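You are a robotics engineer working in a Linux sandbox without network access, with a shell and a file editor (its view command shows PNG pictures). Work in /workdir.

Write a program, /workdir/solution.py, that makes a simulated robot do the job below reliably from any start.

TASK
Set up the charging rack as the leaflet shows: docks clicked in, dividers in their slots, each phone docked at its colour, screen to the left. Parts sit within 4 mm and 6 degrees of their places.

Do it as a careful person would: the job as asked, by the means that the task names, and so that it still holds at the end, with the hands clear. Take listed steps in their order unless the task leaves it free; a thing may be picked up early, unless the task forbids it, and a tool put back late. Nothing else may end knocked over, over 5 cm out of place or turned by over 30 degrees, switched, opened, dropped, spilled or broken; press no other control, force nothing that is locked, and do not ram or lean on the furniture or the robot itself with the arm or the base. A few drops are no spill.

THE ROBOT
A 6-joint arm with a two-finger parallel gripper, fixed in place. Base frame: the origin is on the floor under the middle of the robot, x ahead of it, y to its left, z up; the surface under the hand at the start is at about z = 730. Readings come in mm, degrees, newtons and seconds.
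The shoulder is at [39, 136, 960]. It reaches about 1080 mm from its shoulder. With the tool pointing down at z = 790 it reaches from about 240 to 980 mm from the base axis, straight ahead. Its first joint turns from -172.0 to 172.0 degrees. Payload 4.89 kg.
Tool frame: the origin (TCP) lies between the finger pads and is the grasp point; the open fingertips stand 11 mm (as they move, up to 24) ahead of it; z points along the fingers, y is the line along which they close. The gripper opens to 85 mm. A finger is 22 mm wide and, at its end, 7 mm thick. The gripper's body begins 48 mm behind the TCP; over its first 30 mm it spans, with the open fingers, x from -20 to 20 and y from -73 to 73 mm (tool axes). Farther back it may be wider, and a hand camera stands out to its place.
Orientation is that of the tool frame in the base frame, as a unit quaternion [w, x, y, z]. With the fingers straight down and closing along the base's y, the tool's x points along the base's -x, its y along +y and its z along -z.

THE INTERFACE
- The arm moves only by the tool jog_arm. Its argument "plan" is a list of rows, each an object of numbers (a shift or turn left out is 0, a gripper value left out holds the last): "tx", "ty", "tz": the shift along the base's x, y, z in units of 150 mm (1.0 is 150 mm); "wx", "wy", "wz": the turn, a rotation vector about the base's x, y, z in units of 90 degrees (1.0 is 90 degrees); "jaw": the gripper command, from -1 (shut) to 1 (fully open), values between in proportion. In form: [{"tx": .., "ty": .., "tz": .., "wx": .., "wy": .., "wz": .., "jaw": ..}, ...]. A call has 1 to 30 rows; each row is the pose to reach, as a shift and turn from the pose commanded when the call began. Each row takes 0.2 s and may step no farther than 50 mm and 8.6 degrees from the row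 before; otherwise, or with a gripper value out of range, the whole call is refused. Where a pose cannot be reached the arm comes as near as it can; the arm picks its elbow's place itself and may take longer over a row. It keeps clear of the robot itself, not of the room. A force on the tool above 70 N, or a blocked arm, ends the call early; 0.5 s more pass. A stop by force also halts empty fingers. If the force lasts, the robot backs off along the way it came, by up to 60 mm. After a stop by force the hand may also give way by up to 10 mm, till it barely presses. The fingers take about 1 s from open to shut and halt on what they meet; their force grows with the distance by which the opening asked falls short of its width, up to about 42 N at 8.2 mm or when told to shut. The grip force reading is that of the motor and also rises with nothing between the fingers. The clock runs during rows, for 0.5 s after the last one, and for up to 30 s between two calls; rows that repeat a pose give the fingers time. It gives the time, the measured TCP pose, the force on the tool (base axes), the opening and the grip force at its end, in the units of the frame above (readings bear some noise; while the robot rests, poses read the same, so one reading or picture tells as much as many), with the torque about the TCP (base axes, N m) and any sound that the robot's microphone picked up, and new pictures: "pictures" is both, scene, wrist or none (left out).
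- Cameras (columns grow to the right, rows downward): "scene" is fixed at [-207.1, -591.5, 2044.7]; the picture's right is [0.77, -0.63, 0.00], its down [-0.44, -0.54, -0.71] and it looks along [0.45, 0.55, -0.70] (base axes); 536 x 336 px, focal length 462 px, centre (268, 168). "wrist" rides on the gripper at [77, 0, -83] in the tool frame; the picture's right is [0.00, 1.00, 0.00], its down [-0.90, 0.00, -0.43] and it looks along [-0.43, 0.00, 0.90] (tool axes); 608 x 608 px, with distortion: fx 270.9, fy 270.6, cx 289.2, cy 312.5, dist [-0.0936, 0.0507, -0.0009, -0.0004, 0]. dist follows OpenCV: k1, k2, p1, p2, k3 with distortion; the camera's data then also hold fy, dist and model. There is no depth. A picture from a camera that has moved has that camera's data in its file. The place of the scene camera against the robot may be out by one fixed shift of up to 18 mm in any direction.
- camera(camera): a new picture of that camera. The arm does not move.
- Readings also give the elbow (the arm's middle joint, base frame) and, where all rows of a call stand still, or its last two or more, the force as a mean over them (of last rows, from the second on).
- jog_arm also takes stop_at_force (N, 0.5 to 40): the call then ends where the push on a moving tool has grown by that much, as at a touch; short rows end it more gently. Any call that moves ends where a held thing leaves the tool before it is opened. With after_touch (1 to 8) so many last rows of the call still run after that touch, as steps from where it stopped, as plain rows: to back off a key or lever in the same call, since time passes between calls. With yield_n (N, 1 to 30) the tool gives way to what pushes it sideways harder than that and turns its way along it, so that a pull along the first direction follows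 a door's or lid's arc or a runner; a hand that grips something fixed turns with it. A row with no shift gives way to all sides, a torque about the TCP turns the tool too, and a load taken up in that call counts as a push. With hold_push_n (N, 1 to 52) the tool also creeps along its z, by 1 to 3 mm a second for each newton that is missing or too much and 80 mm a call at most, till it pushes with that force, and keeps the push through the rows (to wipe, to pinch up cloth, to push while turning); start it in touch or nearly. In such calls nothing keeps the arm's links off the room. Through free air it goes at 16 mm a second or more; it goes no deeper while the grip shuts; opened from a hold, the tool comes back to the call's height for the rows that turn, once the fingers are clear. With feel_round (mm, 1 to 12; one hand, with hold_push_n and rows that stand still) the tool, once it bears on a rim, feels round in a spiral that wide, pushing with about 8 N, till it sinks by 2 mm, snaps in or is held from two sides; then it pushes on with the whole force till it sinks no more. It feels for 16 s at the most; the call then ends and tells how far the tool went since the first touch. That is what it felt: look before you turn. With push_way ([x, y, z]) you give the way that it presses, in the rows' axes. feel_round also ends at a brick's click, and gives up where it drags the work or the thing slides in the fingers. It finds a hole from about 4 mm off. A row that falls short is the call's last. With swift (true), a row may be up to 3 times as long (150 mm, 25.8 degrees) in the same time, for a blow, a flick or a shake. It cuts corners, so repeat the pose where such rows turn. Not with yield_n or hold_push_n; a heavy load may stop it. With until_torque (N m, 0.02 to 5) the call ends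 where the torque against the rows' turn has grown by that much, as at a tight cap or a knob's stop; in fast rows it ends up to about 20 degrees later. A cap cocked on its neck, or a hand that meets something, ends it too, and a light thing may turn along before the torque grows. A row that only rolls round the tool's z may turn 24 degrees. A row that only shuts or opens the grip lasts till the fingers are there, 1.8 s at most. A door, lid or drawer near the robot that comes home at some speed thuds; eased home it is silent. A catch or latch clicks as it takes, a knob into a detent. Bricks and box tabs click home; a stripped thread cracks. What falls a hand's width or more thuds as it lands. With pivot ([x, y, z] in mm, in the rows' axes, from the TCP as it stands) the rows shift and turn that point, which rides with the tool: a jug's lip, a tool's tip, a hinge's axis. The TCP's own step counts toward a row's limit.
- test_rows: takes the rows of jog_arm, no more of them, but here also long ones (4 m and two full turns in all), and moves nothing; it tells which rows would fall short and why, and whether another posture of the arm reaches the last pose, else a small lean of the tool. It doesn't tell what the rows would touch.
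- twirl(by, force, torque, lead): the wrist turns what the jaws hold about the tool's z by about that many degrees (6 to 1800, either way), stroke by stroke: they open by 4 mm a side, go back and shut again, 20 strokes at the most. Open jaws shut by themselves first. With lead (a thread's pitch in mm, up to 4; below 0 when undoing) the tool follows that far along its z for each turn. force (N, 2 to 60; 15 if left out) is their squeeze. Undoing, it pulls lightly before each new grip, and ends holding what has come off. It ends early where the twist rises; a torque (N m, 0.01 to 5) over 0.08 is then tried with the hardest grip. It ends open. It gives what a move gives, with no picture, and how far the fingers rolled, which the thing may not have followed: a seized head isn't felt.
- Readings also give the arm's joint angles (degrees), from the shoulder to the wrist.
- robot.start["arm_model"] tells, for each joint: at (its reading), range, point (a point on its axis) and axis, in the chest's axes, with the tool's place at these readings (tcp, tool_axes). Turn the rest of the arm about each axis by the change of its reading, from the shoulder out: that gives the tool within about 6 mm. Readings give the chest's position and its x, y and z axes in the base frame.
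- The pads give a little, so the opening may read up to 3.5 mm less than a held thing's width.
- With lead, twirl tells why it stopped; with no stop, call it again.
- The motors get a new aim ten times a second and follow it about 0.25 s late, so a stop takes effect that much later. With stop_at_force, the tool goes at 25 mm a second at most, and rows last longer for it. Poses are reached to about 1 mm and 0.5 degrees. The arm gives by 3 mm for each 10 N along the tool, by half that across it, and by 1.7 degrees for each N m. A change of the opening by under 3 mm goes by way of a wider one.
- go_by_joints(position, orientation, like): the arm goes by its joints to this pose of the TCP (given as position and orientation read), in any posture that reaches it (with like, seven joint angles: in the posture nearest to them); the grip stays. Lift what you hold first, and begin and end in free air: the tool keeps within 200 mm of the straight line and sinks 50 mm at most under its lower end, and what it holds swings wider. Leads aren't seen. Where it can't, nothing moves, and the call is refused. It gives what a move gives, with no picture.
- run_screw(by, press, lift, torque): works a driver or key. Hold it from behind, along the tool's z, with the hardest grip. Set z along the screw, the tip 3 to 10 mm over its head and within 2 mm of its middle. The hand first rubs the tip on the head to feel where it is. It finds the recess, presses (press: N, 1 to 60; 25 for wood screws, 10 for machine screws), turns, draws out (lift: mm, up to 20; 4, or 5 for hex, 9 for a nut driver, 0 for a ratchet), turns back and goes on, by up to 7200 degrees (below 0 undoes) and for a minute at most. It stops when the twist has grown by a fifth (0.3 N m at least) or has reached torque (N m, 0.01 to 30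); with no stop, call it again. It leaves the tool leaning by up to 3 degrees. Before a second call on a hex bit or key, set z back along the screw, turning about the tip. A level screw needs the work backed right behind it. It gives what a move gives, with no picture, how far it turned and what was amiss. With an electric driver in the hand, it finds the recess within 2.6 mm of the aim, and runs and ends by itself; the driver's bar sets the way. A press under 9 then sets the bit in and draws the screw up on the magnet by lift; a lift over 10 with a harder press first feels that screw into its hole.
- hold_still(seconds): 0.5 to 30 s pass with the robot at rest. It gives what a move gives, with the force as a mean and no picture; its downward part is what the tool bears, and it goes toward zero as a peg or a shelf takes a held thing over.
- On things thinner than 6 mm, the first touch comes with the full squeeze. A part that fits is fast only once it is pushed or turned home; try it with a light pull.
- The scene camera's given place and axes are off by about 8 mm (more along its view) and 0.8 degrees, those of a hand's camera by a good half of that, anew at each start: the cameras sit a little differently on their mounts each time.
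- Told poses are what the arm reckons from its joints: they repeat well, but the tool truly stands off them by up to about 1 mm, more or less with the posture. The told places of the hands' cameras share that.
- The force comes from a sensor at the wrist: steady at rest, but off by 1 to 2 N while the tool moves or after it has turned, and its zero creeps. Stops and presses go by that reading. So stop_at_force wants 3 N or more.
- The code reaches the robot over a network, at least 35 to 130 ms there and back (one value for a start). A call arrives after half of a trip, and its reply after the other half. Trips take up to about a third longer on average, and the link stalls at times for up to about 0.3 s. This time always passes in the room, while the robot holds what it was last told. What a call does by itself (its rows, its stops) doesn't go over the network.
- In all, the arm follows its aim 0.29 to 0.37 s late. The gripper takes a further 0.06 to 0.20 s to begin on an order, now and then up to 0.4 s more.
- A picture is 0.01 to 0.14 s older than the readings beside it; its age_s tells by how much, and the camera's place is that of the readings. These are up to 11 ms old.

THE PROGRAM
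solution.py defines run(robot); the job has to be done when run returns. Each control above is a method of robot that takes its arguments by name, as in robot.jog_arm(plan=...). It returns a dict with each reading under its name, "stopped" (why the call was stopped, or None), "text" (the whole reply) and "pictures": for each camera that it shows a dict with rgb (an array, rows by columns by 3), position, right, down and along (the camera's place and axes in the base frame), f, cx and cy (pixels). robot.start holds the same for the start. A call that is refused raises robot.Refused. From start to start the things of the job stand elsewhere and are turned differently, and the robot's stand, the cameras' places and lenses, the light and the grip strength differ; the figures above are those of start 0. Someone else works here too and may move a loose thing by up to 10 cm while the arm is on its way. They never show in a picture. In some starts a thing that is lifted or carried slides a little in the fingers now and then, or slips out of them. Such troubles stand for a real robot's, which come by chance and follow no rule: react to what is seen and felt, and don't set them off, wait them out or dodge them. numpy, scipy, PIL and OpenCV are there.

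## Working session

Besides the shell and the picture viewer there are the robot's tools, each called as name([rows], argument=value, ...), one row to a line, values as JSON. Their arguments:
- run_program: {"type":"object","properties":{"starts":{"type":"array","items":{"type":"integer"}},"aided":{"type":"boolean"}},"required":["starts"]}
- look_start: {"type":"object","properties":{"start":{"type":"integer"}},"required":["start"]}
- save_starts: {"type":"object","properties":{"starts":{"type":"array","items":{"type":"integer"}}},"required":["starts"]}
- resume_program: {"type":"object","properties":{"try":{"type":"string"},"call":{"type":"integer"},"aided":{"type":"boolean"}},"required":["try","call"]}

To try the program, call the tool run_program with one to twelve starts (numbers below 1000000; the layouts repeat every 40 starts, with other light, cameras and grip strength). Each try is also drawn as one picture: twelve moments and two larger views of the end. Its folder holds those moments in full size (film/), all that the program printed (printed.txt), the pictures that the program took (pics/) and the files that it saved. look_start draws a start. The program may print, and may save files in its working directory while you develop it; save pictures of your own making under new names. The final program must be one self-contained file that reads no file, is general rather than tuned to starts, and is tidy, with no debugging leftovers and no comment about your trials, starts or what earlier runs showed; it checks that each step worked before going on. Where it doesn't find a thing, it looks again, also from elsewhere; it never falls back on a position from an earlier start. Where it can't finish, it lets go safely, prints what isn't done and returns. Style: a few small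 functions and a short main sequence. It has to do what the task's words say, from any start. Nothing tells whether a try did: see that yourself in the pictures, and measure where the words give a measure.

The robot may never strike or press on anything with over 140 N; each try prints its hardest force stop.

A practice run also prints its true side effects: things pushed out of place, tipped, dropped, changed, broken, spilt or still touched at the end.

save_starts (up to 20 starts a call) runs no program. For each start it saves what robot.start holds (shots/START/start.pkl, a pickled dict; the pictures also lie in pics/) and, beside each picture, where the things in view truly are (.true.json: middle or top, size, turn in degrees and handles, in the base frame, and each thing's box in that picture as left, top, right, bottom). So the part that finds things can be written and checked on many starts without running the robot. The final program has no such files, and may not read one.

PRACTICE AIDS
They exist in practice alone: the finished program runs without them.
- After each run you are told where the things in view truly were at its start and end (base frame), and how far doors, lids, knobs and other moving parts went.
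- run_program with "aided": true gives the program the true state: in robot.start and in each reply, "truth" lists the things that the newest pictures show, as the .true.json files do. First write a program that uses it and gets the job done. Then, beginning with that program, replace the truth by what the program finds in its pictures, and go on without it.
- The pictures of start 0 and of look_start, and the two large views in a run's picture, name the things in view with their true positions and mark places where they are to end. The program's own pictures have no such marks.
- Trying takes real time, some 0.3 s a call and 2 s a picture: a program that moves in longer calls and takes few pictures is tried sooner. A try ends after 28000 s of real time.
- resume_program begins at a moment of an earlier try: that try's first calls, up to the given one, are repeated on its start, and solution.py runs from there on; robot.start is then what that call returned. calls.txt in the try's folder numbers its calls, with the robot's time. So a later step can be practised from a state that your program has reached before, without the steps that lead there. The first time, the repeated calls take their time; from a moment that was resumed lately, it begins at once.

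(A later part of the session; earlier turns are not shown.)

```bash
cd /workdir; cat src/z_job.py
```

```text
# ---------------------------------------------------------------- the job

# Views as target in the rack's frame, distance, and the arguments of `pointing`.
CALIBRATION = [((0, 0, 0), 240, *angles) for angles in
               ((0, 0, 0), (85, 0, 0), (0, 30, 0), (-85, 0, 0), (0, -15, 25), (0, 5, -25))]
SURVEY = [((60, -290, 0), 320, -25, 15), ((140, -60, 0), 320, -10, 20), ((0, 0, 0), 430, 0, 5),
          ((140, 120, 0), 320, 15, 20), ((40, 270, 40), 300, 50, 15)]
ALONG_RACK = [((0, y, 100), 260, 85, 35) for y in (80, -60)]
SEARCH = [(0, 0), (0, 0), (3, 0), (-3, 0), (0, 3), (0, -3)]   # where a hole is sought, one after the other
TOUCH = 5.0   # newtons; a harder push may shift a part in the fingers
HOME = 2.5    # a part that stands less than this too high is at its full depth
PLUG = 6.0    # how far a dock's plug goes into the phone
ROUNDS = 14


def overview(y=280):
    return shift(560, y, TABLE + 350) @ pointing(0, 15)


class Job:
    """Knows where the things are and puts the parts into the rack."""

    def __init__(self, robot):
        self.arm = Arm(robot)
        self.rack = None
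        self.things, self.holders, self.stages = [], [], stages_of(PHONES)
        self.held = self.grasp = None
        self.suspect = None   # where something went wrong
        self.tried = []       # small boxes at the fingertips of each grip since the last good one

    @property
    def seats(self):
        return sum(self.stages, [])

    def space(self, without=None, shunned=()):
        return Space(self.arm.reach, self.rack, [thing for thing in self.things if thing is not without], shunned)

    def group(self, base):
        return [base, *(thing for thing in self.things if thing.base is base)]

    def lose(self, part, why):
        """Gives up on where the part is, so that it is looked for again."""
        if self.held:
            self.let_go()
        self.things.remove(part)
        self.suspect = place(part.pose)
        raise Trouble(f"the {part.shape.name} {why}")

    # Looking

    def locate_rack(self):
        """Finds the rack, calibrates the camera on it and reads its labels."""
        self.arm.go(self.arm.reach.pulled_in(shift(z=max(0, TABLE + 350 - self.arm.tool[2, 3])) @ self.arm.tool))
        for y in (280, 0, 520):
            self.arm.go(overview(y), gap=FULL_GAP)
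            first = self.arm.view()
            self.rack = find_rack(first)
            if self.rack:
                break
        else:
            raise Trouble("the rack is not to be seen")
        self.things = [self.rack]
        views = [first, *self.look(CALIBRATION)]
        self.arm.mount = calibrate(self.rack, views, [])
        self.stages = stages_of(read_labels(views, self.rack))
        dbg('labels', [seat.shape.name for seat in self.stages[2]], job=self)

    def look(self, sights):
        """Takes those of the views that the hand can get to."""
        views = []
        for target, distance, *angles in sights:
            tool = self.arm.reach.pulled_in(looking(mapped(self.rack.pose, target), distance, *angles))
            if self.space().free(tool[None], hand_boxes(FULL_GAP), 15)[0]:
                self.travel(tool, FULL_GAP)
                views.append(self.arm.view())
        return views

    def look_around(self, point):
        target = mapped(inv(self.rack.pose), [*point[:2], TABLE + 20])
        return self.look([(target, 260, *angles) for angles in ((70, 20), (0, 0), (0, 30), (-70, 20))])

    def survey(self):
        """Finds the holders, the leaflets and all the parts."""
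        views, centre = self.look(SURVEY), place(self.rack.pose)
        for shape, y in zip(HOLDERS, (280, -280, 0)):
            group = find_holder(views, self.things, shape, centre)
            if not group:
                views += self.look_around(centre + [80, y, 0])
                group = find_holder(views, self.things, shape, centre)
            if not group:
                raise Trouble(f"the {shape.name} is not to be seen")
            self.holders.append(group[0])
            self.things += group
        views += self.look([(mapped(inv(self.rack.pose), place(self.holders[0].pose) + 70 * UP), 280, 0, 30)])
        face(views, self.things, self.group(self.holders[0]))
        self.things += find_leaflets(views, self.things, centre)
        self.find_missing(views)
        dbg('survey', job=self)

    def missing(self):
        return list((Counter(seat.shape for seat in self.seats) - Counter(t.shape for t in self.things)).elements())

    def find_missing(self, views):
        """Finds the parts whose places are not known, with more views where needed."""
        for further in (None, (150, 200), (150, -200), (-150, 0), (0, 350), (0, -350)):
            if further and self.missing():
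                views = views + self.look_around(mapped(self.rack.pose, (*further, 0)))[::2]
            for shape in self.missing():
                hints = [Thing(shape, holder.pose @ spot, holder)
                         for holder in self.holders if shape in holder.shape.parts for spot in holder.shape.places]
                hints += [Thing(shape, self.rack.pose @ seat.spot, self.rack)
                          for seat in self.seats if seat.shape is shape]
                part = find_loose(views, self.things, shape, self.rack.pose @ WORK_AREA, hints)
                self.things += [part] if part else []
        self.suspect = None

    def review(self):
        """Checks by pictures that every part is where it is thought to be, and finds those that are not."""
        docked = [seat for seat in self.stages[2] if seat.part]
        views = self.look(SURVEY + ALONG_RACK * bool(docked))
        for seat in docked:
            dbg('lead', seat.shape.name, screen_lead(views, self.things, seat.part))
            if screen_lead(views, self.things, seat.part) < -100:
                seat.part.pose, seat.part = seat.part.pose @ turn(z=180), None
        if self.suspect is not None:
            for holder in self.holders:
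                follow_holder(views, self.things, self.group(holder))
            views += self.look_around(self.suspect)
        clicked = [seat.part for seat in self.stages[0]]
        for part in [t for t in self.things if t.shape in (DOCK, DIVIDER, *PHONES) and t not in clicked]:
            support = support_of(views, part, self.things)
            dbg('review', part.shape.name, place(part.pose), support)
            if support < (-0.3 if part.base else 0.5):
                self.things.remove(part)
        for seat in self.seats:
            seat.part = seat.part if seat.part in self.things else None
        self.find_missing(views)
        dbg('reviewed', job=self)

    # Moving

    def travel(self, end, gap):
        """Takes the empty hand to `end`, with this opening."""
        space, body = self.space(), hand_boxes(gap)
        if abs(gap - self.arm.gap) > 3 and space.free(self.arm.tool[None], body, 0)[0]:
            self.arm.grip(gap)
        if not self.arm.go(*space.route(self.arm.tool, end, body, 18), gap=gap):
            raise Trouble(f"the hand was stopped: {self.arm.stopped}")

    def carry(self, end):
        """Takes the held part along until the tool is at `end`."""
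        load = inv(self.arm.tool) @ shift(z=[[0], [-SLIDE / 2], [-SLIDE]]) @ self.held.solids
        body = np.concatenate([hand_boxes(self.arm.gap), *load])
        arrived = self.arm.go(*self.space(self.held).route(self.arm.tool, end, body, 9))
        self.check_hold()
        if not arrived:
            raise Trouble(f"the hand was stopped: {self.arm.stopped}")

    def check_hold(self):
        """Updates the held part's pose and makes sure that it is still between the fingers."""
        self.held.pose = self.arm.tool @ inv(self.grasp.hold)
        if abs(self.arm.gap - self.grasp.width) > min(4, self.grasp.width / 2) or "left the tool" in self.arm.stopped:
            self.lose(self.held, "is not in the fingers")

    # Handling

    def choose(self, seat):
        """The part for the seat, its grasp, and whether that takes it straight in. Loose parts go first."""
        seated = [other.part for other in self.seats]
        parts = [thing for thing in self.things if thing.shape is seat.shape and thing not in seated]
        parts.sort(key=lambda part: (part.base in self.holders, -part.pose[1, 3]))
        goals = [self.rack.pose @ seat.spot @ twin for twin in seat.shape.twins]
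        failed_twice = [a for a, b in itertools.combinations(self.tried, 2) if norm(a - b) < 3]
        for part, margin in itertools.product(parts, (2.5, 0.5)):
            space = self.space(part, failed_twice)
            direct = space.grasp(part, goals, margin)
            grasp = direct or space.parking_grasp(part, goals, margin)
            if grasp:
                return part, grasp, direct is not None
        for part in parts:
            grasp = self.space(part, failed_twice).clearing_grasp(part)
            if grasp:
                return part, grasp, False
        self.tried = []
        if parts:
            self.lose(parts[0], "cannot be grasped")
        raise Trouble(f"a {seat.shape.name} is not to be seen")

    def confirm(self, part):
        """Corrects the part's pose by a close look."""
        view = self.arm.view()
        dbg('before pick', part.shape.name, step_of(part.pose), job=self)
        if part.base:
            slack, frame = [1.5, 1.5, 0.7, 0.05, 0.05, 0.7], shift(*place(part.pose))
            share = fit(self.group(part.base), [view], self.things, slack, frame=frame)
        else:
            if is_level(part):
                evidence = Evidence([view], set(self.things) - {part})
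                moved = evidence.climb(part.shape, [part.pose] * 3, (8, 8, 0, 0, 0, 6), 3)
                part.pose = moved.pose if evidence.support(moved) > evidence.support(part) + 0.08 else part.pose
            share = fit_loose(part, [view], self.things, 0.7)
        support = support_of([view], part, self.things)
        dbg('at pick', part.shape.name, step_of(part.pose), share, support, job=self)
        if part.base and share < 0.3:
            self.suspect = place(part.pose)
            raise Trouble(f"the {part.base.shape.name} has moved")
        if share < 0.3 or support < (0 if part.base else 0.3):
            self.lose(part, "has moved")

    def pick(self, part, grasp):
        """Takes a close look at the part and grips it."""
        tool = part.pose @ grasp.skew @ grasp.hold
        self.tried += [tool @ box((2, 2, 2), (0, side * (grasp.opening / 2 + 3), tip_ahead(grasp.opening) - 5))
                       for side in (1, -1)]
        self.travel(tool @ shift(z=-STAND_OFF), grasp.opening)
        self.confirm(part)
        square, self.grasp = part.pose @ grasp.skew @ grasp.hold, grasp
        # For a thin part the fingertips go right down to what it lies on.
        spare = lowest(square @ hand_boxes(grasp.width)) - max(lowest(part.solids), TABLE)
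        tool = shift(z=-spare) @ square if -1 < spare < 4 else square
        self.arm.go(tool @ shift(z=20 - STAND_OFF))
        if not self.arm.creep(tool, force=10, step=4) and norm(place(tool) - place(self.arm.tool)) > 3:
            self.back_off()
            self.lose(part, "is not free to grip")
        self.arm.grip(grasp.width - 10)
        between_pads = step_of(inv(square) @ self.arm.tool) * [1, 0, 1, 0, 1, 0]
        self.held, self.grasp, part.base = part, grasp._replace(hold=grasp.hold @ nudge(between_pads)), None
        dbg('gripped', self.arm.gap, between_pads)
        self.check_hold()

    def lift(self):
        """Lifts the held part, and makes sure that nothing else comes with it."""
        part, tool = self.held, self.arm.tool
        lean = np.degrees(np.arcsin(part.pose[2, 1]))
        if abs(lean) < 8:
            # A part that leans in a slot would jam there, so it is set upright first.
            foot = shift(*place(part.pose)[:2], lowest(part.solids) + 6)
            tool = foot @ turn(*lean * unit(np.cross(UP, part.pose[:3, 1]))) @ inv(foot) @ tool
        lifted = self.arm.creep(tool, shift(z=LIFT) @ tool, force=20)
        self.check_hold()
        dbg('lifted', lean, self.arm.load, part.pose[2, 1])
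        if not lifted or self.arm.load > (2.9 if part.shape in PHONES else 2.1):
            self.lower(tool @ inv(self.grasp.hold))
            self.lose(part, "is stuck")

    def lower(self, goal, force=TOUCH, step=2):
        """Brings the held part straight down on `goal` until it meets this force; gives how high above it stops."""
        tool = goal @ self.grasp.hold
        self.arm.creep(placed_at(tool, [*place(tool)[:2], self.arm.tool[2, 3] - 1]), shift(z=-9) @ tool,
                       force=force, step=step)
        self.check_hold()
        dbg('lowered', force, step_of(inv(goal) @ self.held.pose), self.arm.clicked)
        return self.held.pose[2, 3] - goal[2, 3]

    def feel_rim(self, goal, entry):
        """Touches the rim beside the hole, which tells how far the held part has slid in the fingers."""
        beside = shift(y=-7) @ goal
        self.carry(shift(z=LIFT) @ beside @ self.grasp.hold)
        slid = self.lower(shift(z=entry) @ beside)
        if slid < -7:
            raise Trouble(f"the {self.held.shape.name} does not meet the rim")
        self.grasp = self.grasp._replace(hold=inv(shift(z=-slid) @ self.held.pose) @ self.arm.tool)

    def find_hole(self, goal, entry):
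        """Lowers the held part on `goal`; where it meets the rim, feels round for the hole."""
        for offset in SEARCH:
            aim = shift(*offset) @ goal
            self.arm.creep(shift(z=6) @ self.arm.tool, *shift(z=[entry + 6, entry + 3]) @ aim @ self.grasp.hold,
                           force=2 * TOUCH)
            if self.lower(aim, step=1) > entry - 4:
                self.arm.feel_round(TOUCH)
                self.check_hold()
                dbg('felt', place(self.held.pose) - place(aim), self.arm.stopped)
            if self.held.pose[2, 3] - goal[2, 3] < entry - 1:
                aim = placed_at(goal, [*place(self.held.pose)[:2], goal[2, 3]])
                if self.lower(aim, 1.6 * TOUCH, step=1) < entry - 3:
                    return
        raise Trouble(f"the {self.held.shape.name} does not go in")

    def press(self, part):
        """Presses the part home with the shut fingertips; gives how much too high it then stands."""
        tool = self.space(part).pressing(part, self.arm.tool)
        self.travel(shift(z=16) @ tool, 0)
        for force in (10, 20):
            self.arm.creep(shift(z=-6 - force / 2) @ tool, force=force, step=3)
            height = self.arm.tool[2, 3] - tool[2, 3]
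            dbg('pressed', force, height, self.arm.clicked)
            if height < HOME and self.arm.clicked:
                break
        self.arm.go(shift(z=25) @ tool)
        return height

    def insert(self, seat, goal):
        """Puts the held part into its seat."""
        part, self.arm.clicked = self.held, seat.shape is not DOCK
        self.feel_rim(goal, seat.entry)
        self.find_hole(goal, seat.entry)
        self.let_go()
        part.pose, part.base = goal, self.rack
        height = self.press(part)
        if abs(height) < HOME and self.arm.clicked:
            seat.part = part
        elif seat.shape in PHONES and abs(height - PLUG) < HOME:
            # It stands on the plug, so it is upside down.
            part.pose = shift(z=height) @ goal @ turn(y=180)
        else:
            self.lose(part, "does not go home")

    def set_down(self, goal):
        part = self.held
        self.carry(shift(z=LIFT) @ goal @ self.grasp.hold)
        self.lower(goal)
        part.pose = placed_at(goal, [*place(part.pose)[:2], goal[2, 3]])
        self.let_go()
        if not is_level(part):
            self.lose(part, "has been laid over")

    def let_go(self):
        self.held = None
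        self.arm.grip(self.grasp.opening)
        self.back_off()

    def back_off(self):
        self.arm.creep(self.arm.reach.pulled_in(self.arm.tool @ shift(z=-STAND_OFF)), force=30)

    def set_aside(self):
        """Frees the hand after a setback: a part that it still holds goes on the table in front of the rack."""
        part = self.held
        if part:
            with contextlib.suppress(Trouble):
                self.arm.creep(shift(z=20) @ self.arm.tool, force=20)
                self.check_hold()
                self.set_down(self.space(part).resting_place(part, self.grasp))
        if self.held:
            with contextlib.suppress(Trouble):
                self.lower(placed_at(part.pose, [*place(part.pose)[:2], TABLE]))
                self.let_go()
        if part in self.things:
            self.things.remove(part)
            self.suspect = place(part.pose)

    def fill(self, seat):
        """Takes a part to the seat, by way of the table if it needs another grip."""
        for _ in range(6):
            part, grasp, direct = self.choose(seat)
            dbg('grasp', part.shape.name, place(part.pose), direct, grasp.width, grasp.opening, place(grasp.hold), self.arm.reach.angles(part.pose @ grasp.hold), self.arm.reach.angles(grasp.goal @ grasp.hold))
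            self.pick(part, grasp)
            self.lift()
            self.tried = []
            if direct:
                self.insert(seat, grasp.goal)
            else:
                self.set_down(grasp.goal)
            if seat.part:
                return
        raise Trouble(f"the {seat.shape.name} cannot be turned the right way")

    def complete(self, seats):
        """Fills the seats in their order, looks at the result, and makes good what went wrong."""
        why = "a part does not stay in its place"
        for _ in range(ROUNDS):
            try:
                for seat in seats:
                    if not seat.part:
                        self.fill(seat)
            except Trouble as trouble:
                why = str(trouble)
                dbg('TROUBLE', why)
                print("Looking again:", why)
                self.set_aside()
            self.review()
            if all(seat.part for seat in seats):
                return
        raise Trouble(why)


def run(robot):
    job = Job(robot)
    try:
        job.locate_rack()
        job.survey()
        seats = []
        for stage in job.stages:
            seats += stage
            job.complete(seats)
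        print("The rack is set up.")
    except (Trouble, robot.Refused) as trouble:
        undone = Counter(seat.shape.name for seat in job.seats if not seat.part)
        print(f"Stopped because {trouble}. Not in the rack:", ", ".join(f"{n} x {name}" for name, n in undone.items()))
    with contextlib.suppress(Trouble, robot.Refused):
        job.set_aside()
        if job.rack:
            job.travel(overview(), FULL_GAP)
```

```bash
cd /workdir; cat src/a_base.py src/b_arm.py src/bb_view.py
```

```text
"""Sets up the charging rack: six docks, seven dividers, then six phones.

Lengths are in mm and angles in degrees. A pose is a 4 x 4 matrix. A box is a
4 x 4 matrix too: it maps the cube from -1 to 1 onto the box. Most of the
geometry works on stacks of them as well.
"""
import contextlib
import functools
import itertools
import re
from collections import Counter, namedtuple

import cv2
import numpy as np
from scipy import ndimage
from scipy.optimize import least_squares, linear_sum_assignment
from scipy.spatial.transform import Rotation

inv = np.linalg.inv
norm = np.linalg.norm
UP = np.array([0.0, 0.0, 1.0])
CORNERS = np.array(list(itertools.product((-1.0, 1.0), repeat=3)))


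class Trouble(Exception):
    """A step did not work."""


# ---------------------------------------------------------------- geometry

def shift(x=0.0, y=0.0, z=0.0):
    offsets = np.stack(np.broadcast_arrays(x, y, z), -1)
    pose = np.tile(np.eye(4), (*offsets.shape[:-1], 1, 1))
    pose[..., :3, 3] = offsets
    return pose


def turn(x=0.0, y=0.0, z=0.0):
    """The pose that turns by the rotation vector (x, y, z)."""
    pose = shift(x, y, z)
    turns = Rotation.from_rotvec(place(pose).reshape(-1, 3), degrees=True).as_matrix()
    pose[..., :3, :3], pose[..., :3, 3] = turns.reshape(pose[..., :3, :3].shape), 0
    return pose


def nudge(step):
    """The pose of a shift and a rotation vector, six numbers in all."""
    return shift(*step[:3]) @ turn(*step[3:])


def turn_of(pose):
    return Rotation.from_matrix(pose[:3, :3]).as_rotvec(degrees=True)


def step_of(pose):
    return np.r_[pose[:3, 3], turn_of(pose)]


def place(pose):
    return pose[..., :3, 3]


def placed_at(pose, point):
    moved = pose.copy()
    moved[:3, 3] = point
    return moved


def mapped(pose, points):
    return np.asarray(points) @ np.swapaxes(pose[..., :3, :3], -1, -2) + (
        place(pose)[..., None, :] if pose.ndim > 2 else place(pose))


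def unit(vectors):
    return vectors / np.maximum(norm(vectors, axis=-1, keepdims=True), 1e-9)


def dot(a, b):
    return (a * b).sum(-1)


def heading(x, y):
    return np.degrees(np.arctan2(y, x))


def wrapped(angle):
    return (angle + 180) % 360 - 180


def box(size, centre=(0, 0, 0)):
    return shift(*centre) @ np.diag([*np.divide(size, 2), 1])


def extent(boxes):
    """How far each box reaches from its middle along the base's axes."""
    return np.abs(boxes[..., :3, :3]).sum(-1)


def lowest(boxes):
    """The height of the lowest corner of a set of boxes."""
    return (place(boxes) - extent(boxes))[..., 2].min(-1)


def righting(axis):
    """The shortest rotation vector that makes `axis` point up."""
    return Rotation.align_vectors([UP], [axis])[0].as_rotvec(degrees=True)


def collides(movers, obstacles, margin):
    """For each set of boxes in `movers`: whether one of them is within `margin` of an obstacle."""
    margin = np.broadcast_to(margin, len(movers))
    apart = place(obstacles) - place(movers)[:, :, None]
    room = extent(movers)[:, :, None] + extent(obstacles) + margin[:, None, None, None]
    sets, i, j = np.nonzero((np.abs(apart) < room).all(-1))
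    a, b = movers[sets, i, :3, :3], obstacles[j, :3, :3]
    of_a, of_b = unit(a.swapaxes(1, 2)), unit(b.swapaxes(1, 2))
    across = np.cross(of_a[:, :, None], of_b[:, None]).reshape(-1, 9, 3)
    axes = np.concatenate([of_a, of_b, unit(across + 1e-6)], axis=1)
    room = np.abs(axes @ a).sum(-1) + np.abs(axes @ b).sum(-1) + margin[sets, None]
    hit = (np.abs(dot(axes, apart[sets, i, j, None])) < room).all(-1)
    return np.bincount(sets[hit], minlength=len(movers)) > 0


def ray_hits(into, eye, rays):
    """How far along each ray from `eye` a box begins; `into` is the box's inverse."""
    start = mapped(into, eye[None])
    rays = rays @ np.swapaxes(into[..., :3, :3], -1, -2) + 1e-12
    enter = ((-np.sign(rays) - start) / rays).max(-1)
    leave = ((np.sign(rays) - start) / rays).min(-1)
    return np.where((enter < leave) & (enter > 0), enter, np.inf)


# ---------------------------------------------------------------- the arm

DOWN = turn(y=180)
EYE = np.array([77.0, 0.0, -83.0])
FULL_GAP = 85.0
PAD_WIDTH, PAD_LENGTH = 22.0, 37.5


def tip_ahead(gap):
    """How far the fingertips stand ahead of the TCP at this opening."""
    return np.sqrt(57.5 ** 2 - (gap / 2 - 5.7) ** 2) - 33.0


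def hand_boxes(gap):
    """The hand in the tool frame: the camera, the body and the links of both fingers."""
    g, tip, shut = gap / 2, tip_ahead(gap), 1 - gap / FULL_GAP
    crank = (62 - 7 * shut ** 2, -88 + 24 * shut)
    links = [((g + 3.5, tip), (g + 3.5, tip - 38), 7, PAD_WIDTH),
             ((g + 10, tip - 6), (g + 10, tip - 40), 7, 16),
             ((g + 7.5, tip - 39), (13, -80), 13, 39),
             ((g + 3, tip - 44), (g + 31, tip - 48), 11, 29),
             ((g + 24, tip - 42), (crank[0], crank[1] - 7), 15, 32)]
    boxes = [box((64, 28, 46), (68, 0, -105)), box((40, 70, 52), (0, 0, -78)),
             box((40, 124, 40), (0, 0, -84)), box((76, 76, 100), (0, 0, -152)),
             box((26, 32, 42), (-42, 0, -103))]
    for (start, end, thick, wide), side in itertools.product(links, (1, -1)):
        (y0, z0), (y1, z1) = np.multiply([start, end], [side, 1])
        boxes.append(shift(0, (y0 + y1) / 2, (z0 + z1) / 2) @ turn(x=heading(y1 - y0, z1 - z0))
                     @ box((wide, np.hypot(y1 - y0, z1 - z0), thick)))
    return np.array(boxes)


def pointing(spin=0.0, outward=0.0, sideways=0.0):
    """The tool pointing down, leant and then spun about the vertical."""
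    return turn(z=spin) @ turn(x=sideways, y=-outward) @ DOWN


def lean_of(tool):
    return np.degrees(np.arccos(np.clip(-tool[..., 2, 2], -1, 1)))


class Reach:
    """Where the wrist stands for a pose of the tool, and whether the arm gets there."""

    def __init__(self, start):
        model = start["arm_model"]
        points, axes = np.array(model["point"]), np.array(model["axis"])
        flat = points - np.outer(points @ axes[1], axes[1])
        self.shoulder = start["chest position"] + np.r_[points[0, :2], points[1, 2]]
        self.longest = norm(flat[3] - flat[1]) + norm(flat[4] - flat[3]) - 9
        self.aside = (points[6] - points[0]) @ axes[1]
        self.wrist = abs((points[6] - points[5]) @ axes[5])
        self.hand = (model["tcp"] - points[5]) @ axes[6]
        self.roll_limit = model["range"][6][1] - 4

    def posture(self, tool):
        """The wrist's three joints, the arm's bearing and the last joint's angle."""
        last = place(tool) - self.hand * tool[..., :3, 2]
        x, y, _ = (last - self.shoulder).T
        bearing = heading(x, y) - np.degrees(np.arcsin(np.minimum(1, self.aside / np.hypot(x, y))))
        left = turn(z=bearing)[..., :3, 1]
        back = unit(np.cross(tool[..., :3, 2], left))
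        middle = last - self.wrist * back
        roll = heading(-dot(tool[..., :3, 0], back), dot(tool[..., :3, 1], back))
        return np.stack([last, middle, middle - self.aside * left], -2), bearing, roll

    def allows(self, tool):
        joints, _, roll = self.posture(tool)
        stretch = norm(joints[..., 2, :] - self.shoulder, axis=-1)
        return (stretch > 300) & (stretch < self.longest + 1) & (np.abs(roll) < self.roll_limit)

    def pulled_in(self, tool):
        """The pose, moved level toward the robot as far as needed to be in reach."""
        for _ in range(3):
            inward = self.shoulder - self.posture(tool)[0][..., 2, :]
            excess = np.maximum(norm(inward, axis=-1) - self.longest, 0)
            tool = shift(*excess * unit(inward * [1, 1, 0]).T) @ tool
        return tool

    def wrist_boxes(self, tools):
        joints = self.posture(tools)[0]
        return shift(*np.moveaxis(joints, -1, 0)) @ np.array([box([size] * 3) for size in (110, 116, 150)])

    def angles(self, tool):
        """The arguments of `pointing` for the pose, with the spin that the last joint allows."""
        _, bearing, roll = self.posture(tool)
        x, y, z, w = Rotation.from_matrix((tool @ DOWN)[:3, :3]).as_quat()
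        spin = bearing - roll + wrapped(2 * heading(w, z) - bearing + roll)
        lean = turn_of(turn(z=-spin) @ tool @ DOWN)
        return np.array([spin, -lean[1], lean[0]])

    def line(self, start, end, step):
        """The poses after `start` on the straight way to `end`, about `step` apart."""
        a, b = self.angles(start), self.angles(end)
        way = place(end) - place(start)
        swing = abs(b[0] - a[0]) + norm(b[1:] - a[1:])
        count = int(max(norm(way), 4.6 * swing) / step) + 1
        shares = np.arange(1, count + 1)[:, None] / count
        poses = self.pulled_in(shift(*(place(start) + way * shares).T) @ pointing(*(a + (b - a) * shares).T))
        poses[-1] = end
        return poses


class Arm:
    """Moves the tool and keeps the newest readings. `clicked` tells whether
    a dock was last heard to snap in rather than to pop out."""

    def __init__(self, robot):
        self.robot = robot
        self.reach = Reach(robot.start)
        self.mount = np.eye(4)
        self.clicked = True
        self.take(robot.start)

    def take(self, reply):
        self.gap, self.load = reply["finger_gap"], -reply.get("mean force", reply["ft_force"])[2]
        self.stopped = reply["stopped"] or ""
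        for sound in re.findall("snap|pop", str(reply.get("heard"))):
            self.clicked = sound == "snap"
        self.tool = shift(*reply["position"])
        self.tool[:3, :3] = Rotation.from_quat(np.roll(reply["orientation"], -1)).as_matrix()

    def go(self, *stops, gap=None, step=36, **options):
        """Goes straight from stop to stop, pausing at each, and tells whether it got to the last."""
        poses = [self.tool]
        for stop in stops:
            poses += [*self.reach.line(poses[-1], stop, step), stop, stop]
        for first in range(0, len(poses) - 1, 30):
            base, *ahead = poses[first:first + 31]
            rows = [np.r_[(place(pose) - place(base)) / 150, turn_of(pose @ inv(base)) / 90] for pose in ahead]
            plan = [dict(zip(("tx", "ty", "tz", "wx", "wy", "wz"), row.tolist()), **jaw(gap)) for row in rows]
            self.take(self.robot.jog_arm(plan=plan, **options))
            if self.stopped:
                return False
        return True

    def creep(self, *stops, force, step=5):
        """Goes slowly and tells whether it got to the last stop without meeting this force."""
        return self.go(*stops, step=step, stop_at_force=force)

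    def feel_round(self, force):
        """Feels for the hole below the held part and pushes the part into it."""
        self.take(self.robot.jog_arm(plan=[{"tz": 0}] * 2, hold_push_n=force, feel_round=4, push_way=[0, 0, -1]))

    def grip(self, gap):
        self.take(self.robot.jog_arm(plan=[jaw(gap)]))

    def view(self):
        picture = self.robot.camera(camera="wrist")["pictures"]["wrist"]
        return View(picture, self.mount, self.tool, self.gap)


def jaw(gap):
    """The entry of a row that asks for this opening; None keeps the last one."""
    return {} if gap is None else {"jaw": float(np.clip(2 * gap / FULL_GAP - 1, -1, 1))}


# ---------------------------------------------------------------- pictures

# Paints as seen beside the table: logs of red / green, blue / green and brightness,
# each against the table's, and their spreads.
LOOKS = {
    "table": ((0.0, 0.0, -0.05), (0.022, 0.022, 0.3)),
    "wood": ((0.38, -0.25, -0.65), (0.04, 0.055, 0.4)),
    "grey": ((0.1, 0.125, -0.05), (0.02, 0.022, 0.25)),
    "white": ((0.155, 0.055, 0.15), (0.028, 0.028, 0.35)),
    "shade": ((0.15, 0.045, -0.7), (0.035, 0.035, 0.3)),
    "black": ((0.13, 0.08, -1.2), (0.06, 0.06, 0.45)),
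    "glass": ((0.15, 0.05, -1.6), (0.15, 0.15, 0.4)),
    "red": ((1.15, 0.01, -0.3), (0.17, 0.05, 0.25)),
    "blue": ((-0.28, 0.6, -0.3), (0.11, 0.09, 0.3)),
    "green": ((-0.53, -0.41, -0.3), (0.1, 0.07, 0.25)),
    "yellow": ((0.32, -1.05, 0.0), (0.04, 0.25, 0.25)),
    "purple": ((0.48, 0.68, -0.2), (0.08, 0.12, 0.25)),
}
PAINTS = list(LOOKS)
CLEARLY = 24   # this much more likeness speaks clearly for a paint


def tones(image):
    """Each pixel's two log colour ratios and log brightness, against the table's."""
    red, green, blue = np.moveaxis(cv2.GaussianBlur(np.float32(image), (0, 0), 0.7) + 8, -1, 0)
    tone = np.log(np.stack([red / green, blue / green, red + green + blue], -1))
    greenish = (np.abs(tone[..., :2].sum(-1) + 0.3) < 0.15) & (tone[..., :2].max(-1) < 0.03) & (green > 60)
    return tone - np.median(tone[greenish], axis=0)


def likeness(tone):
    """For each paint, how well each pixel matches it, as a scaled log likelihood."""
    fits = [-3.5 * np.log1p((((tone - np.float32(mean)) / np.float32(spread)) ** 2).sum(-1) / 4)
            - np.float32(np.log(np.prod(spread))) for mean, spread in LOOKS.values()]
    return np.int8(np.rint(np.logaddexp(fits, np.float32(-1.0)) * CLEARLY / 3))


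class View:
    """A picture from the hand's camera; `mount` corrects the camera's told pose."""

    def __init__(self, picture, mount, tool, gap):
        axes = np.transpose([picture["right"], picture["down"], picture["along"]])
        self.told = shift(*picture["position"])
        self.told[:3, :3] = Rotation.from_matrix(axes).as_matrix()
        self.pose = self.told @ mount
        self.focal = np.array([picture["f"], picture["fy"]])
        self.centre = np.array([picture["cx"], picture["cy"]])
        self.dist = np.array(picture["dist"])
        self.image = picture["rgb"]
        self.like = likeness(tones(self.image))
        self.tool = tool
        self.hand = tool @ hand_boxes(gap)[1:]

    @property
    def eye(self):
        return place(self.pose)

    def pixels(self, points):
        """Column and row of each point; far outside for a point behind the camera."""
        x, y, z = np.moveaxis((points - self.eye) @ self.pose[:3, :3], -1, 0)
        z = np.maximum(z, 1.0)
        x, y = x / z, y / z
        k1, k2, p1, p2, _ = self.dist
        r = x * x + y * y
        gain = 1 + k1 * r + k2 * r * r + 2 * (p1 * y + p2 * x)
        return np.stack([x * gain + p2 * r, y * gain + p1 * r], -1) * self.focal + self.centre

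    def inside(self, pixels, border=0):
        return ((pixels >= border) & (pixels <= np.subtract(self.image.shape[1::-1], border + 1))).all(-1)

    def sees(self, points, boxes):
        """Which points are in the picture and hidden neither by the boxes nor by the hand."""
        rays = points - self.eye
        first = ray_hits(inv(np.concatenate([boxes, self.hand])), self.eye, unit(rays)).min(0)
        return self.inside(self.pixels(points), 6) & (first > norm(rays, axis=1) - 1.0)

    def rays(self, step):
        """The direction of every `step`-th pixel."""
        grid = np.dstack(np.mgrid[:self.image.shape[0]:step, :self.image.shape[1]:step][::-1])
        flat = cv2.undistortPoints(((grid - self.centre) / self.focal).reshape(-1, 1, 2), np.eye(3), self.dist)
        return unit(np.insert(flat.reshape(grid.shape), 2, 1, axis=-1)) @ self.pose[:3, :3].T

    def expected(self, things):
        """Range and paint that the things, the hand and the table would give each pixel."""
        rays = self.rays(2)
        depth = np.full(rays.shape[:2], np.inf)
        paint = np.zeros(depth.shape, int)
        pieces = [(piece @ box((2.2, 2.2, 2.2)), 0) for piece in self.hand]
        pieces += [piece for thing in things for piece in zip(thing.pose @ thing.shape.boxes, thing.shape.paints)]
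        for piece, colour in pieces:
            corners = np.clip(self.pixels(mapped(piece, CORNERS)) / 2, -99, 9999).astype(int)
            (left, top), (right, bottom) = np.maximum([corners.min(0) - 8, corners.max(0) + 8], 0)
            window = np.s_[top:bottom, left:right]
            hits = ray_hits(inv(piece), self.eye, rays[window])
            paint[window][hits < depth[window]] = colour
            depth[window] = np.minimum(depth[window], hits)
        return [cv2.resize(layer.astype(np.float32), self.image.shape[1::-1], interpolation=cv2.INTER_NEAREST)
                for layer in (depth, paint)]
```

```bash
cd /workdir; cat src/c_things.py src/e_plan.py
```

```text
# ---------------------------------------------------------------- the things

TABLE = 730.0
COLOURS = ("red", "blue", "green", "yellow", "white", "purple")
HALF_TURNS = [turn(x=180), turn(y=180), turn(z=180)]


class Shape:
    """Painted boxes, the main one first. `marks` are flat and lie on the main one.
    Turned by one of `twins` the shape is the same, by one of `flips` it looks much the same."""

    def __init__(self, name, solids, marks=(), twins=(), flips=(), rounded=0.0, grain=6.0):
        self.name, self.rounded = name, rounded
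        self.twins, self.flips = [np.eye(4), *twins], [np.eye(4), *flips]
        self.paints = np.array([PAINTS.index(paint) for _, paint in [*solids, *marks]])
        self.boxes = np.array([piece for piece, _ in [*solids, *marks]])
        self.solids = self.boxes[:len(solids)]
        self.size = 2 * np.diag(self.boxes[0])[:3]
        self.corners = mapped(self.solids, CORNERS).reshape(-1, 3)
        self.spots = self.spread_spots(grain)
        self.edges = self.spread_edges(grain * 0.6)

    def spread_spots(self, grain):
        """Points all over the surface: place, outward area and paint."""
        rows = []
        for solid, paint in zip(self.solids, self.paints):
            size = 2 * np.diag(solid)[:3]
            for axis, side in itertools.product(range(3), (-1, 1)):
                ticks = [[side] if k == axis else middles(size[k], grain) for k in range(3)]
                points = mapped(solid, list(itertools.product(*ticks)))
                area = np.eye(3)[axis] * side * size.prod() / size[axis] / len(points)
                rows += [[*point, *area, paint] for point in points]
        rows = np.array(rows)
        for mark, paint in list(zip(self.boxes, self.paints))[len(self.solids):]:
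            rows[np.abs(mapped(inv(mark), rows[:, :3])).max(1) < 1, 6] = paint
        return rows[:, :3], rows[:, 3:6], rows[:, 6].astype(int)

    def spread_edges(self, grain):
        """Points along the edges: place, the normals of the two faces, and the box's number."""
        rows = []
        for index, piece in enumerate(self.boxes):
            radius = self.rounded if index == 0 else 0.0
            half = np.diag(piece)[:3] - radius
            for axis, s, t in itertools.product(range(3), (-1, 1), (-1, 1)):
                way, a, b = np.roll(np.eye(3), -axis, axis=0) * [[1], [s], [t]]
                reach = half[axis] - 1.5 - 1.5 * radius
                rows += [[*(place(piece) + half * (a + b) + way * reach * tick), *a, *b, index]
                         for tick in middles(2 * reach, grain) if PAINTS[self.paints[index]] != "glass"]
        rows = np.array(rows)
        return rows[:, :3], rows[:, 3:6], rows[:, 6:9], rows[:, 9].astype(int)


def middles(length, grain):
    """The middles of the pieces, about `grain` long, of a length; scaled to -1..1."""
    count = int(np.ceil(max(length, 0) / grain))
    return (2 * np.arange(count) + 1) / max(count, 1) - 1


def row(count, pitch):
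    """Places along y, from left to right."""
    return pitch * ((count - 1) / 2 - np.arange(count))


def phone_shape(colour):
    screen, lenses = box((52, 0.1, 112), (0, 4.5, 0)), box((11, 0.1, 22), (17.5, -4.5, 45))
    return Shape(f"{colour} phone", [(box((58, 9, 122)), colour)], [(screen, "glass"), (lenses, "shade")],
                 flips=HALF_TURNS, rounded=1.8, grain=8)


class Holder(Shape):
    """A wooden block with a row of places, one for each of these parts."""

    def __init__(self, name, width, length, parts, pitch, height):
        super().__init__(name, [(box((width, length, 18), (0, 0, -9)), "wood")], grain=10)
        self.parts = parts
        self.places = shift(0, row(len(parts), pitch), height)


DOCK = Shape("dock", [(box((66, 18, 25)), "white"), (box((12, 4, 9), (0, 0, -17)), "white")],
             [(box((58.5, 9.6, 0.1), (0, 0, 12.5)), "shade")],
             twins=[turn(z=180)], flips=[turn(x=90), turn(x=180), turn(x=-90)], grain=4)
DIVIDER = Shape("divider", [(box((70, 4, 62)), "black")], twins=HALF_TURNS, flips=[turn(y=90)],
                rounded=0.8, grain=7)
PHONES = [phone_shape(colour) for colour in COLOURS]
# Points on a phone's dark features, each with the outward area that it stands for: screen, lenses, socket.
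FEATURES = np.array([(x, 4.5, z, 0, 200, 0) for x in (-15, 0, 15) for z in range(-45, 46, 15)]
                    + [(x, -4.5, z, 0, -30, 0) for x in (15, 20) for z in (38, 43, 47, 52)]
                    + [(x, 0, -61, 0, 0, -16) for x in (-3, 0, 3)])
RACK = Shape("rack", [(box((100, 330, 21), (-6, 0, -10.5)), "grey")],
             [(box((70.3, 4.3, 0.1), (0, y, 0)), "black") for y in row(7, 50)]
             + [(box((12.1, 4.6, 0.1), (0, y, 0)), "black") for y in row(6, 50)]
             + [(box((13, 30, 0.1), (-45.45, y, 0)), colour) for y, colour in zip(row(6, 50), COLOURS)],
             grain=12)
LEAFLET = Shape("leaflet", [(box((2, 420, 297), (1, 0, 148.5)), "white")], grain=20)
LEAFLET_FOOT = Shape("leaflet", [(box((2, 420, 100), (1, 0, 50)), "white")], grain=15)
HOLDERS = [Holder("phone holder", 73, 240, PHONES, 42, 48), Holder("divider holder", 84, 222, [DIVIDER] * 7, 32, 18),
           Holder("dock holder", 60, 282, [DOCK] * 6, 50, 12.5)]


class Thing:
    """A shape at a pose in the base frame; `base` is the holder or rack that it stands in."""

    def __init__(self, shape, pose, base=None):
        self.shape, self.pose, self.base = shape, pose, base

    @property
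    def solids(self):
        return self.pose @ self.shape.solids


def solids_of(things):
    return np.concatenate([np.empty((0, 4, 4))] + [thing.solids for thing in things])


class Seat:
    """A place in the rack; its part goes `entry` deep into it."""

    def __init__(self, shape, y, height, entry):
        self.shape, self.spot, self.entry = shape, shift(0, y, height), entry
        self.part = None


def stages_of(phones):
    """The seats, step by step as the leaflet has them, for phones in this order from the left."""
    return [[Seat(DOCK, y, 12.5, 9) for y in row(6, 50)],
            [Seat(DIVIDER, y, 19, 12) for y in row(7, 50)],
            [Seat(phone, y, 69, 17) for phone, y in zip(phones, row(6, 50))]]


# ---------------------------------------------------------------- planning

LIFT = 42.0        # parts are lifted, and brought over their goal, this high
STAND_OFF = 55.0   # the open hand comes in, and leaves, this far along its fingers
SLIDE = 18.0       # room left below a carried part in case it slides in the fingers
LOOK_HEIGHT = TABLE + 190
MAX_LEAN = 62.0
WORK_AREA = box((570, 920, 1), (-5, 50, 0))   # in the rack's frame: where parts are looked for
# Boxes, in the rack's frame, that the hand stays out of: the rest of the table, and the rack's lugs.
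BOUNDS = np.array([box((2000, 200, 2000), (0, 640, 0)), box((2000, 400, 130), (0, -620, 0)),
                   box((2000, 400, 700), (0, -830, 0)), box((24, 374, 7), (0, 0, -17.5))])
# Places in front of the rack, in its frame, where a part may be laid down, and the ways in which it may lie.
PARKING = [(-180, 0), (-180, 170), (-180, -170), (-135, 80), (-135, -80), (-225, 280)]
FLAT = (turn(z=np.arange(0, 360, 45))[:, None] @ turn(x=90) @ turn(z=[0, 180])).reshape(-1, 4, 4)
# Turns that the closing fingers may give a part which cannot be gripped square.
SKEWS = [np.eye(4), *(turn(*angle * axis) for angle in (12, -12, 24, -24) for axis in np.eye(3))]

Grasp = namedtuple("Grasp", "hold skew width opening goal cost")


@functools.cache
def holds_of(shape):
    """Ways to hold a part: the tool's pose in its frame, the width held, the opening, and a cost."""
    top = shape.size[2] / 2
    aims = sorted({0, *(side * max(top - depth, 0) for side in (1, -1) for depth in (10, 20, 25))})
    tilt, side, aim, beyond = np.reshape(np.meshgrid(range(0, 360, 5), (0, 180), aims, range(-10, 19)), (4, -1))
    low, high = shape.corners[:, 2].min(), shape.corners[:, 2].max()
    across = [(np.eye(4), 0, shape.size[1], 0), (np.eye(4), 90, shape.size[0], 15),
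              (shift(z=(low + high) / 2) @ turn(y=90), 90, high - low, 40)]
    ways = []
    for frame, spin, width, cost in (way for way in across if way[2] < FULL_GAP):
        tip = tip_ahead(width)
        holds = frame @ shift(z=aim) @ turn(z=spin + side) @ turn(y=tilt) @ DOWN @ shift(z=beyond - tip)
        pad = [(x * PAD_WIDTH / 2, 0, tip + (z - 1) * PAD_LENGTH / 2)
               for x in middles(PAD_WIDTH, 2) for z in middles(PAD_LENGTH, 2)]
        overlap = (np.abs(mapped(holds, pad)) < shape.size / 2).all(-1).mean(-1)
        usable = (overlap > 0.012) & ~collides(holds[:, None] @ hand_boxes(width + 8), shape.solids, 3)
        costs = cost + 25 / np.sqrt(np.minimum(overlap[usable], 0.75))
        for room, extra in ((16, 0), (8, 20)):
            sizes = np.broadcast_arrays(width, min(width + room, FULL_GAP), costs + extra)
            ways.append((holds[usable], *sizes))
    return [np.concatenate(column) for column in zip(*ways)]


@functools.cache
def closing_hand(width, opening):
    """The room that the hand takes as it closes on a part."""
    return np.concatenate([hand_boxes(opening), hand_boxes((opening + width) / 2)[5:7], hand_boxes(width)[5:]])


def looking(target, distance, *angles):
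    """The pose of the tool that shows `target` well clear of the fingers."""
    tool = pointing(*angles)
    point = np.asarray(target) - tool[:3, :3] @ (EYE + distance * turn(y=-5)[:3, 2])
    return placed_at(tool, np.maximum(point, [-np.inf, -np.inf, LOOK_HEIGHT]))


class Space:
    """Finds grasps and routes among the things."""

    def __init__(self, reach, rack, things, shunned=()):
        self.reach, self.rack, self.front = reach, rack, mapped(rack.pose, (-300, 0, 100))
        self.obstacles = np.array([*solids_of(things), *rack.pose @ BOUNDS, *shunned])

    def free(self, tools, body, margin):
        """For each pose of the tool: whether it is in reach, with the wrist and
        `body`, boxes in the tool's frame, clear of everything."""
        movers = np.concatenate([tools[:, None] @ body, self.reach.wrist_boxes(tools)], axis=1)
        return self.reach.allows(tools) & (lowest(movers) > TABLE) & ~collides(movers, self.obstacles, margin)

    def grasp(self, part, goals, margin, skew=SKEWS[0]):
        """The best grasp that takes the part to one of the goals, or None."""
        holds, widths, openings, costs = holds_of(part.shape)
        picks = part.pose @ skew @ holds
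        upright = np.flatnonzero((lean_of(picks) < MAX_LEAN) & self.reach.allows(picks))
        holds, widths, openings, costs, picks = (a[upright] for a in (holds, widths, openings, costs, picks))
        puts = np.array(goals)[:, None] @ holds
        for tools in (picks, puts):
            lean, camera = lean_of(tools), place(tools) + tools[..., :3, :3] @ EYE
            away = norm((camera - self.front)[..., :2], axis=-1)
            costs = costs + np.where(lean < MAX_LEAN, 0.4 * lean + lean ** 2 / 70 + 0.15 * away, np.inf)
        ranked = np.argsort(costs, axis=None)[:np.isfinite(costs).sum()]
        for batch in np.array_split(ranked, len(ranked) // 200 + 1):
            goal, k = np.unravel_index(batch, costs.shape)
            for end, (back, up) in itertools.product(range(2), ((0, 0), (STAND_OFF, 0), (25, 0), (0, LIFT), (0, 20))):
                if len(k):
                    tools = shift(z=up) @ (picks[k], puts[goal, k])[end] @ shift(z=-back)
                    hands = np.array([closing_hand(*sizes) for sizes in zip(widths[k], openings[k])])
                    free = self.free(tools, hands, margin)
                    goal, k = goal[free], k[free]
            for g, i in zip(goal, k):
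                if not collides(picks[i] @ hand_boxes(openings[i])[None], part.solids, 1.5)[0]:
                    return Grasp(holds[i], skew, widths[i], openings[i], goals[g], costs[g, i])
        return None

    def pressing(self, part, near):
        """The pose, turned as little from `near` as may be, in which the shut fingertips touch the part's top."""
        top = place(part.pose) + UP * part.shape.size[2] / 2
        spin = 90 * round(self.reach.angles(near)[0] / 90)
        for lean, more in itertools.product((0, 10, 20), (0, 90, -90, 180)):
            tool = shift(*top) @ turn(y=-lean) @ pointing(spin + more) @ shift(z=-tip_ahead(0))
            tool = shift(z=top[2] - lowest(tool @ hand_boxes(0))) @ tool
            if self.free(shift(z=[1, 20]) @ tool, hand_boxes(0), 0).all():
                return tool
        raise Trouble(f"the fingertips do not get to the {part.shape.name}")

    def parking(self, shape, turns):
        """Place by place: those poses of the shape, turned in these ways, in which it has room on the table."""
        for x, y in PARKING:
            spots = above_table(shape, shift(*mapped(self.rack.pose, (x, y, 0))[:2]) @ turns)
            yield spots[~collides(spots[:, None] @ shape.solids, self.obstacles, 30)]

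    def parking_grasp(self, part, goals, margin):
        """The grasp that lays the part down where it can best be gripped anew for one of the goals, or None."""
        if not self.grasp(part, [part.pose], margin):
            return None
        for spots in self.parking(part.shape, FLAT):
            onward = [self.grasp(Thing(part.shape, spot), goals, margin) for spot in spots]
            pairs = [(self.grasp(part, [spot], margin), second) for spot, second in zip(spots, onward) if second]
            pairs = [(first.cost + second.cost, first) for first, second in pairs if first]
            if pairs:
                return min(pairs, key=lambda pair: pair[0])[1]
        return None

    def clearing(self, shape, pose):
        """Sets of poses in the open for a part that is turned like `pose`: first
        lying flat, then only tipped toward that, so that it lies down when it is let go."""
        tip = righting(pose[:3, 1] * np.copysign(1, pose[2, 1]))
        for share in (1, 0.6, 0.4, 0):
            turns = turn(z=np.arange(0, 360, 90)) @ turn(*share * tip) @ placed_at(pose, 0)
            yield from filter(len, self.parking(shape, turns))

    def clearing_grasp(self, part):
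        """A grasp, askew if need be, that gets the part into the open, or None."""
        grasps = (self.grasp(part, spots, 0.5, skew) for skew in SKEWS
                  if self.grasp(part, [part.pose @ skew], 0.5, skew)
                  for spots in self.clearing(part.shape, part.pose @ skew))
        return next(filter(None, grasps), None)

    def resting_place(self, part, grasp):
        """A pose in the open at which the held part can be let go."""
        for spots in self.clearing(part.shape, part.pose):
            tools = spots @ grasp.hold
            free = self.free(tools, closing_hand(grasp.width, grasp.opening), 10) & (lean_of(tools) < MAX_LEAN)
            if free.any():
                return spots[free][0]
        raise Trouble(f"there is no room for the {part.shape.name}")

    def detours(self, tool):
        """Poses above and beside the tool's, through which a route may lead."""
        spin = heading(*tool[:2, 1])
        offsets = [(0, 0)] + [far * turn(z=spin + side)[:2, 0] for far in (110, 200) for side in range(0, 360, 90)]
        return self.reach.pulled_in(np.array([shift(*offset, up) @ tool
                                              for offset in offsets for up in (0, 40, 90, 150, 220)]))

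    def route(self, start, end, body, margin):
        """The stops of a short and low way, rather in front of the things than behind them,
        on which `body` keeps `margin` clear; near both ends it may pass closer."""
        def clear(a, b):
            tools = self.reach.line(a, b, 7)
            near = np.min([norm((tools - pose)[:, :3] * [70, 70, 70, 1], axis=(1, 2)) for pose in (start, end)], 0)
            return self.free(tools, body, np.minimum(0.3 * near - 1, margin)).all()

        outs = [stop for stop in self.detours(start) if clear(start, stop)] or self.detours(start)[2:5]
        ins = [stop for stop in self.detours(end) if clear(stop, end)]
        ways = np.reshape([(start, a, b, end) for a in outs for b in ins], (-1, 4, 4, 4))
        x, _, z = np.moveaxis(mapped(inv(self.rack.pose), place(ways)), -1, 0)
        costs = norm(np.diff(place(ways), axis=1), axis=2).sum(1) + (z + 0.4 * np.abs(x + 130)).sum(1)
        for way in ways[np.argsort(costs)]:
            if clear(way[1], way[2]):
                return [stop for stop, last in zip(way[1:], way) if not np.allclose(stop, last, atol=0.01)] or [end]
        raise Trouble("there is no clear way for the hand")
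```

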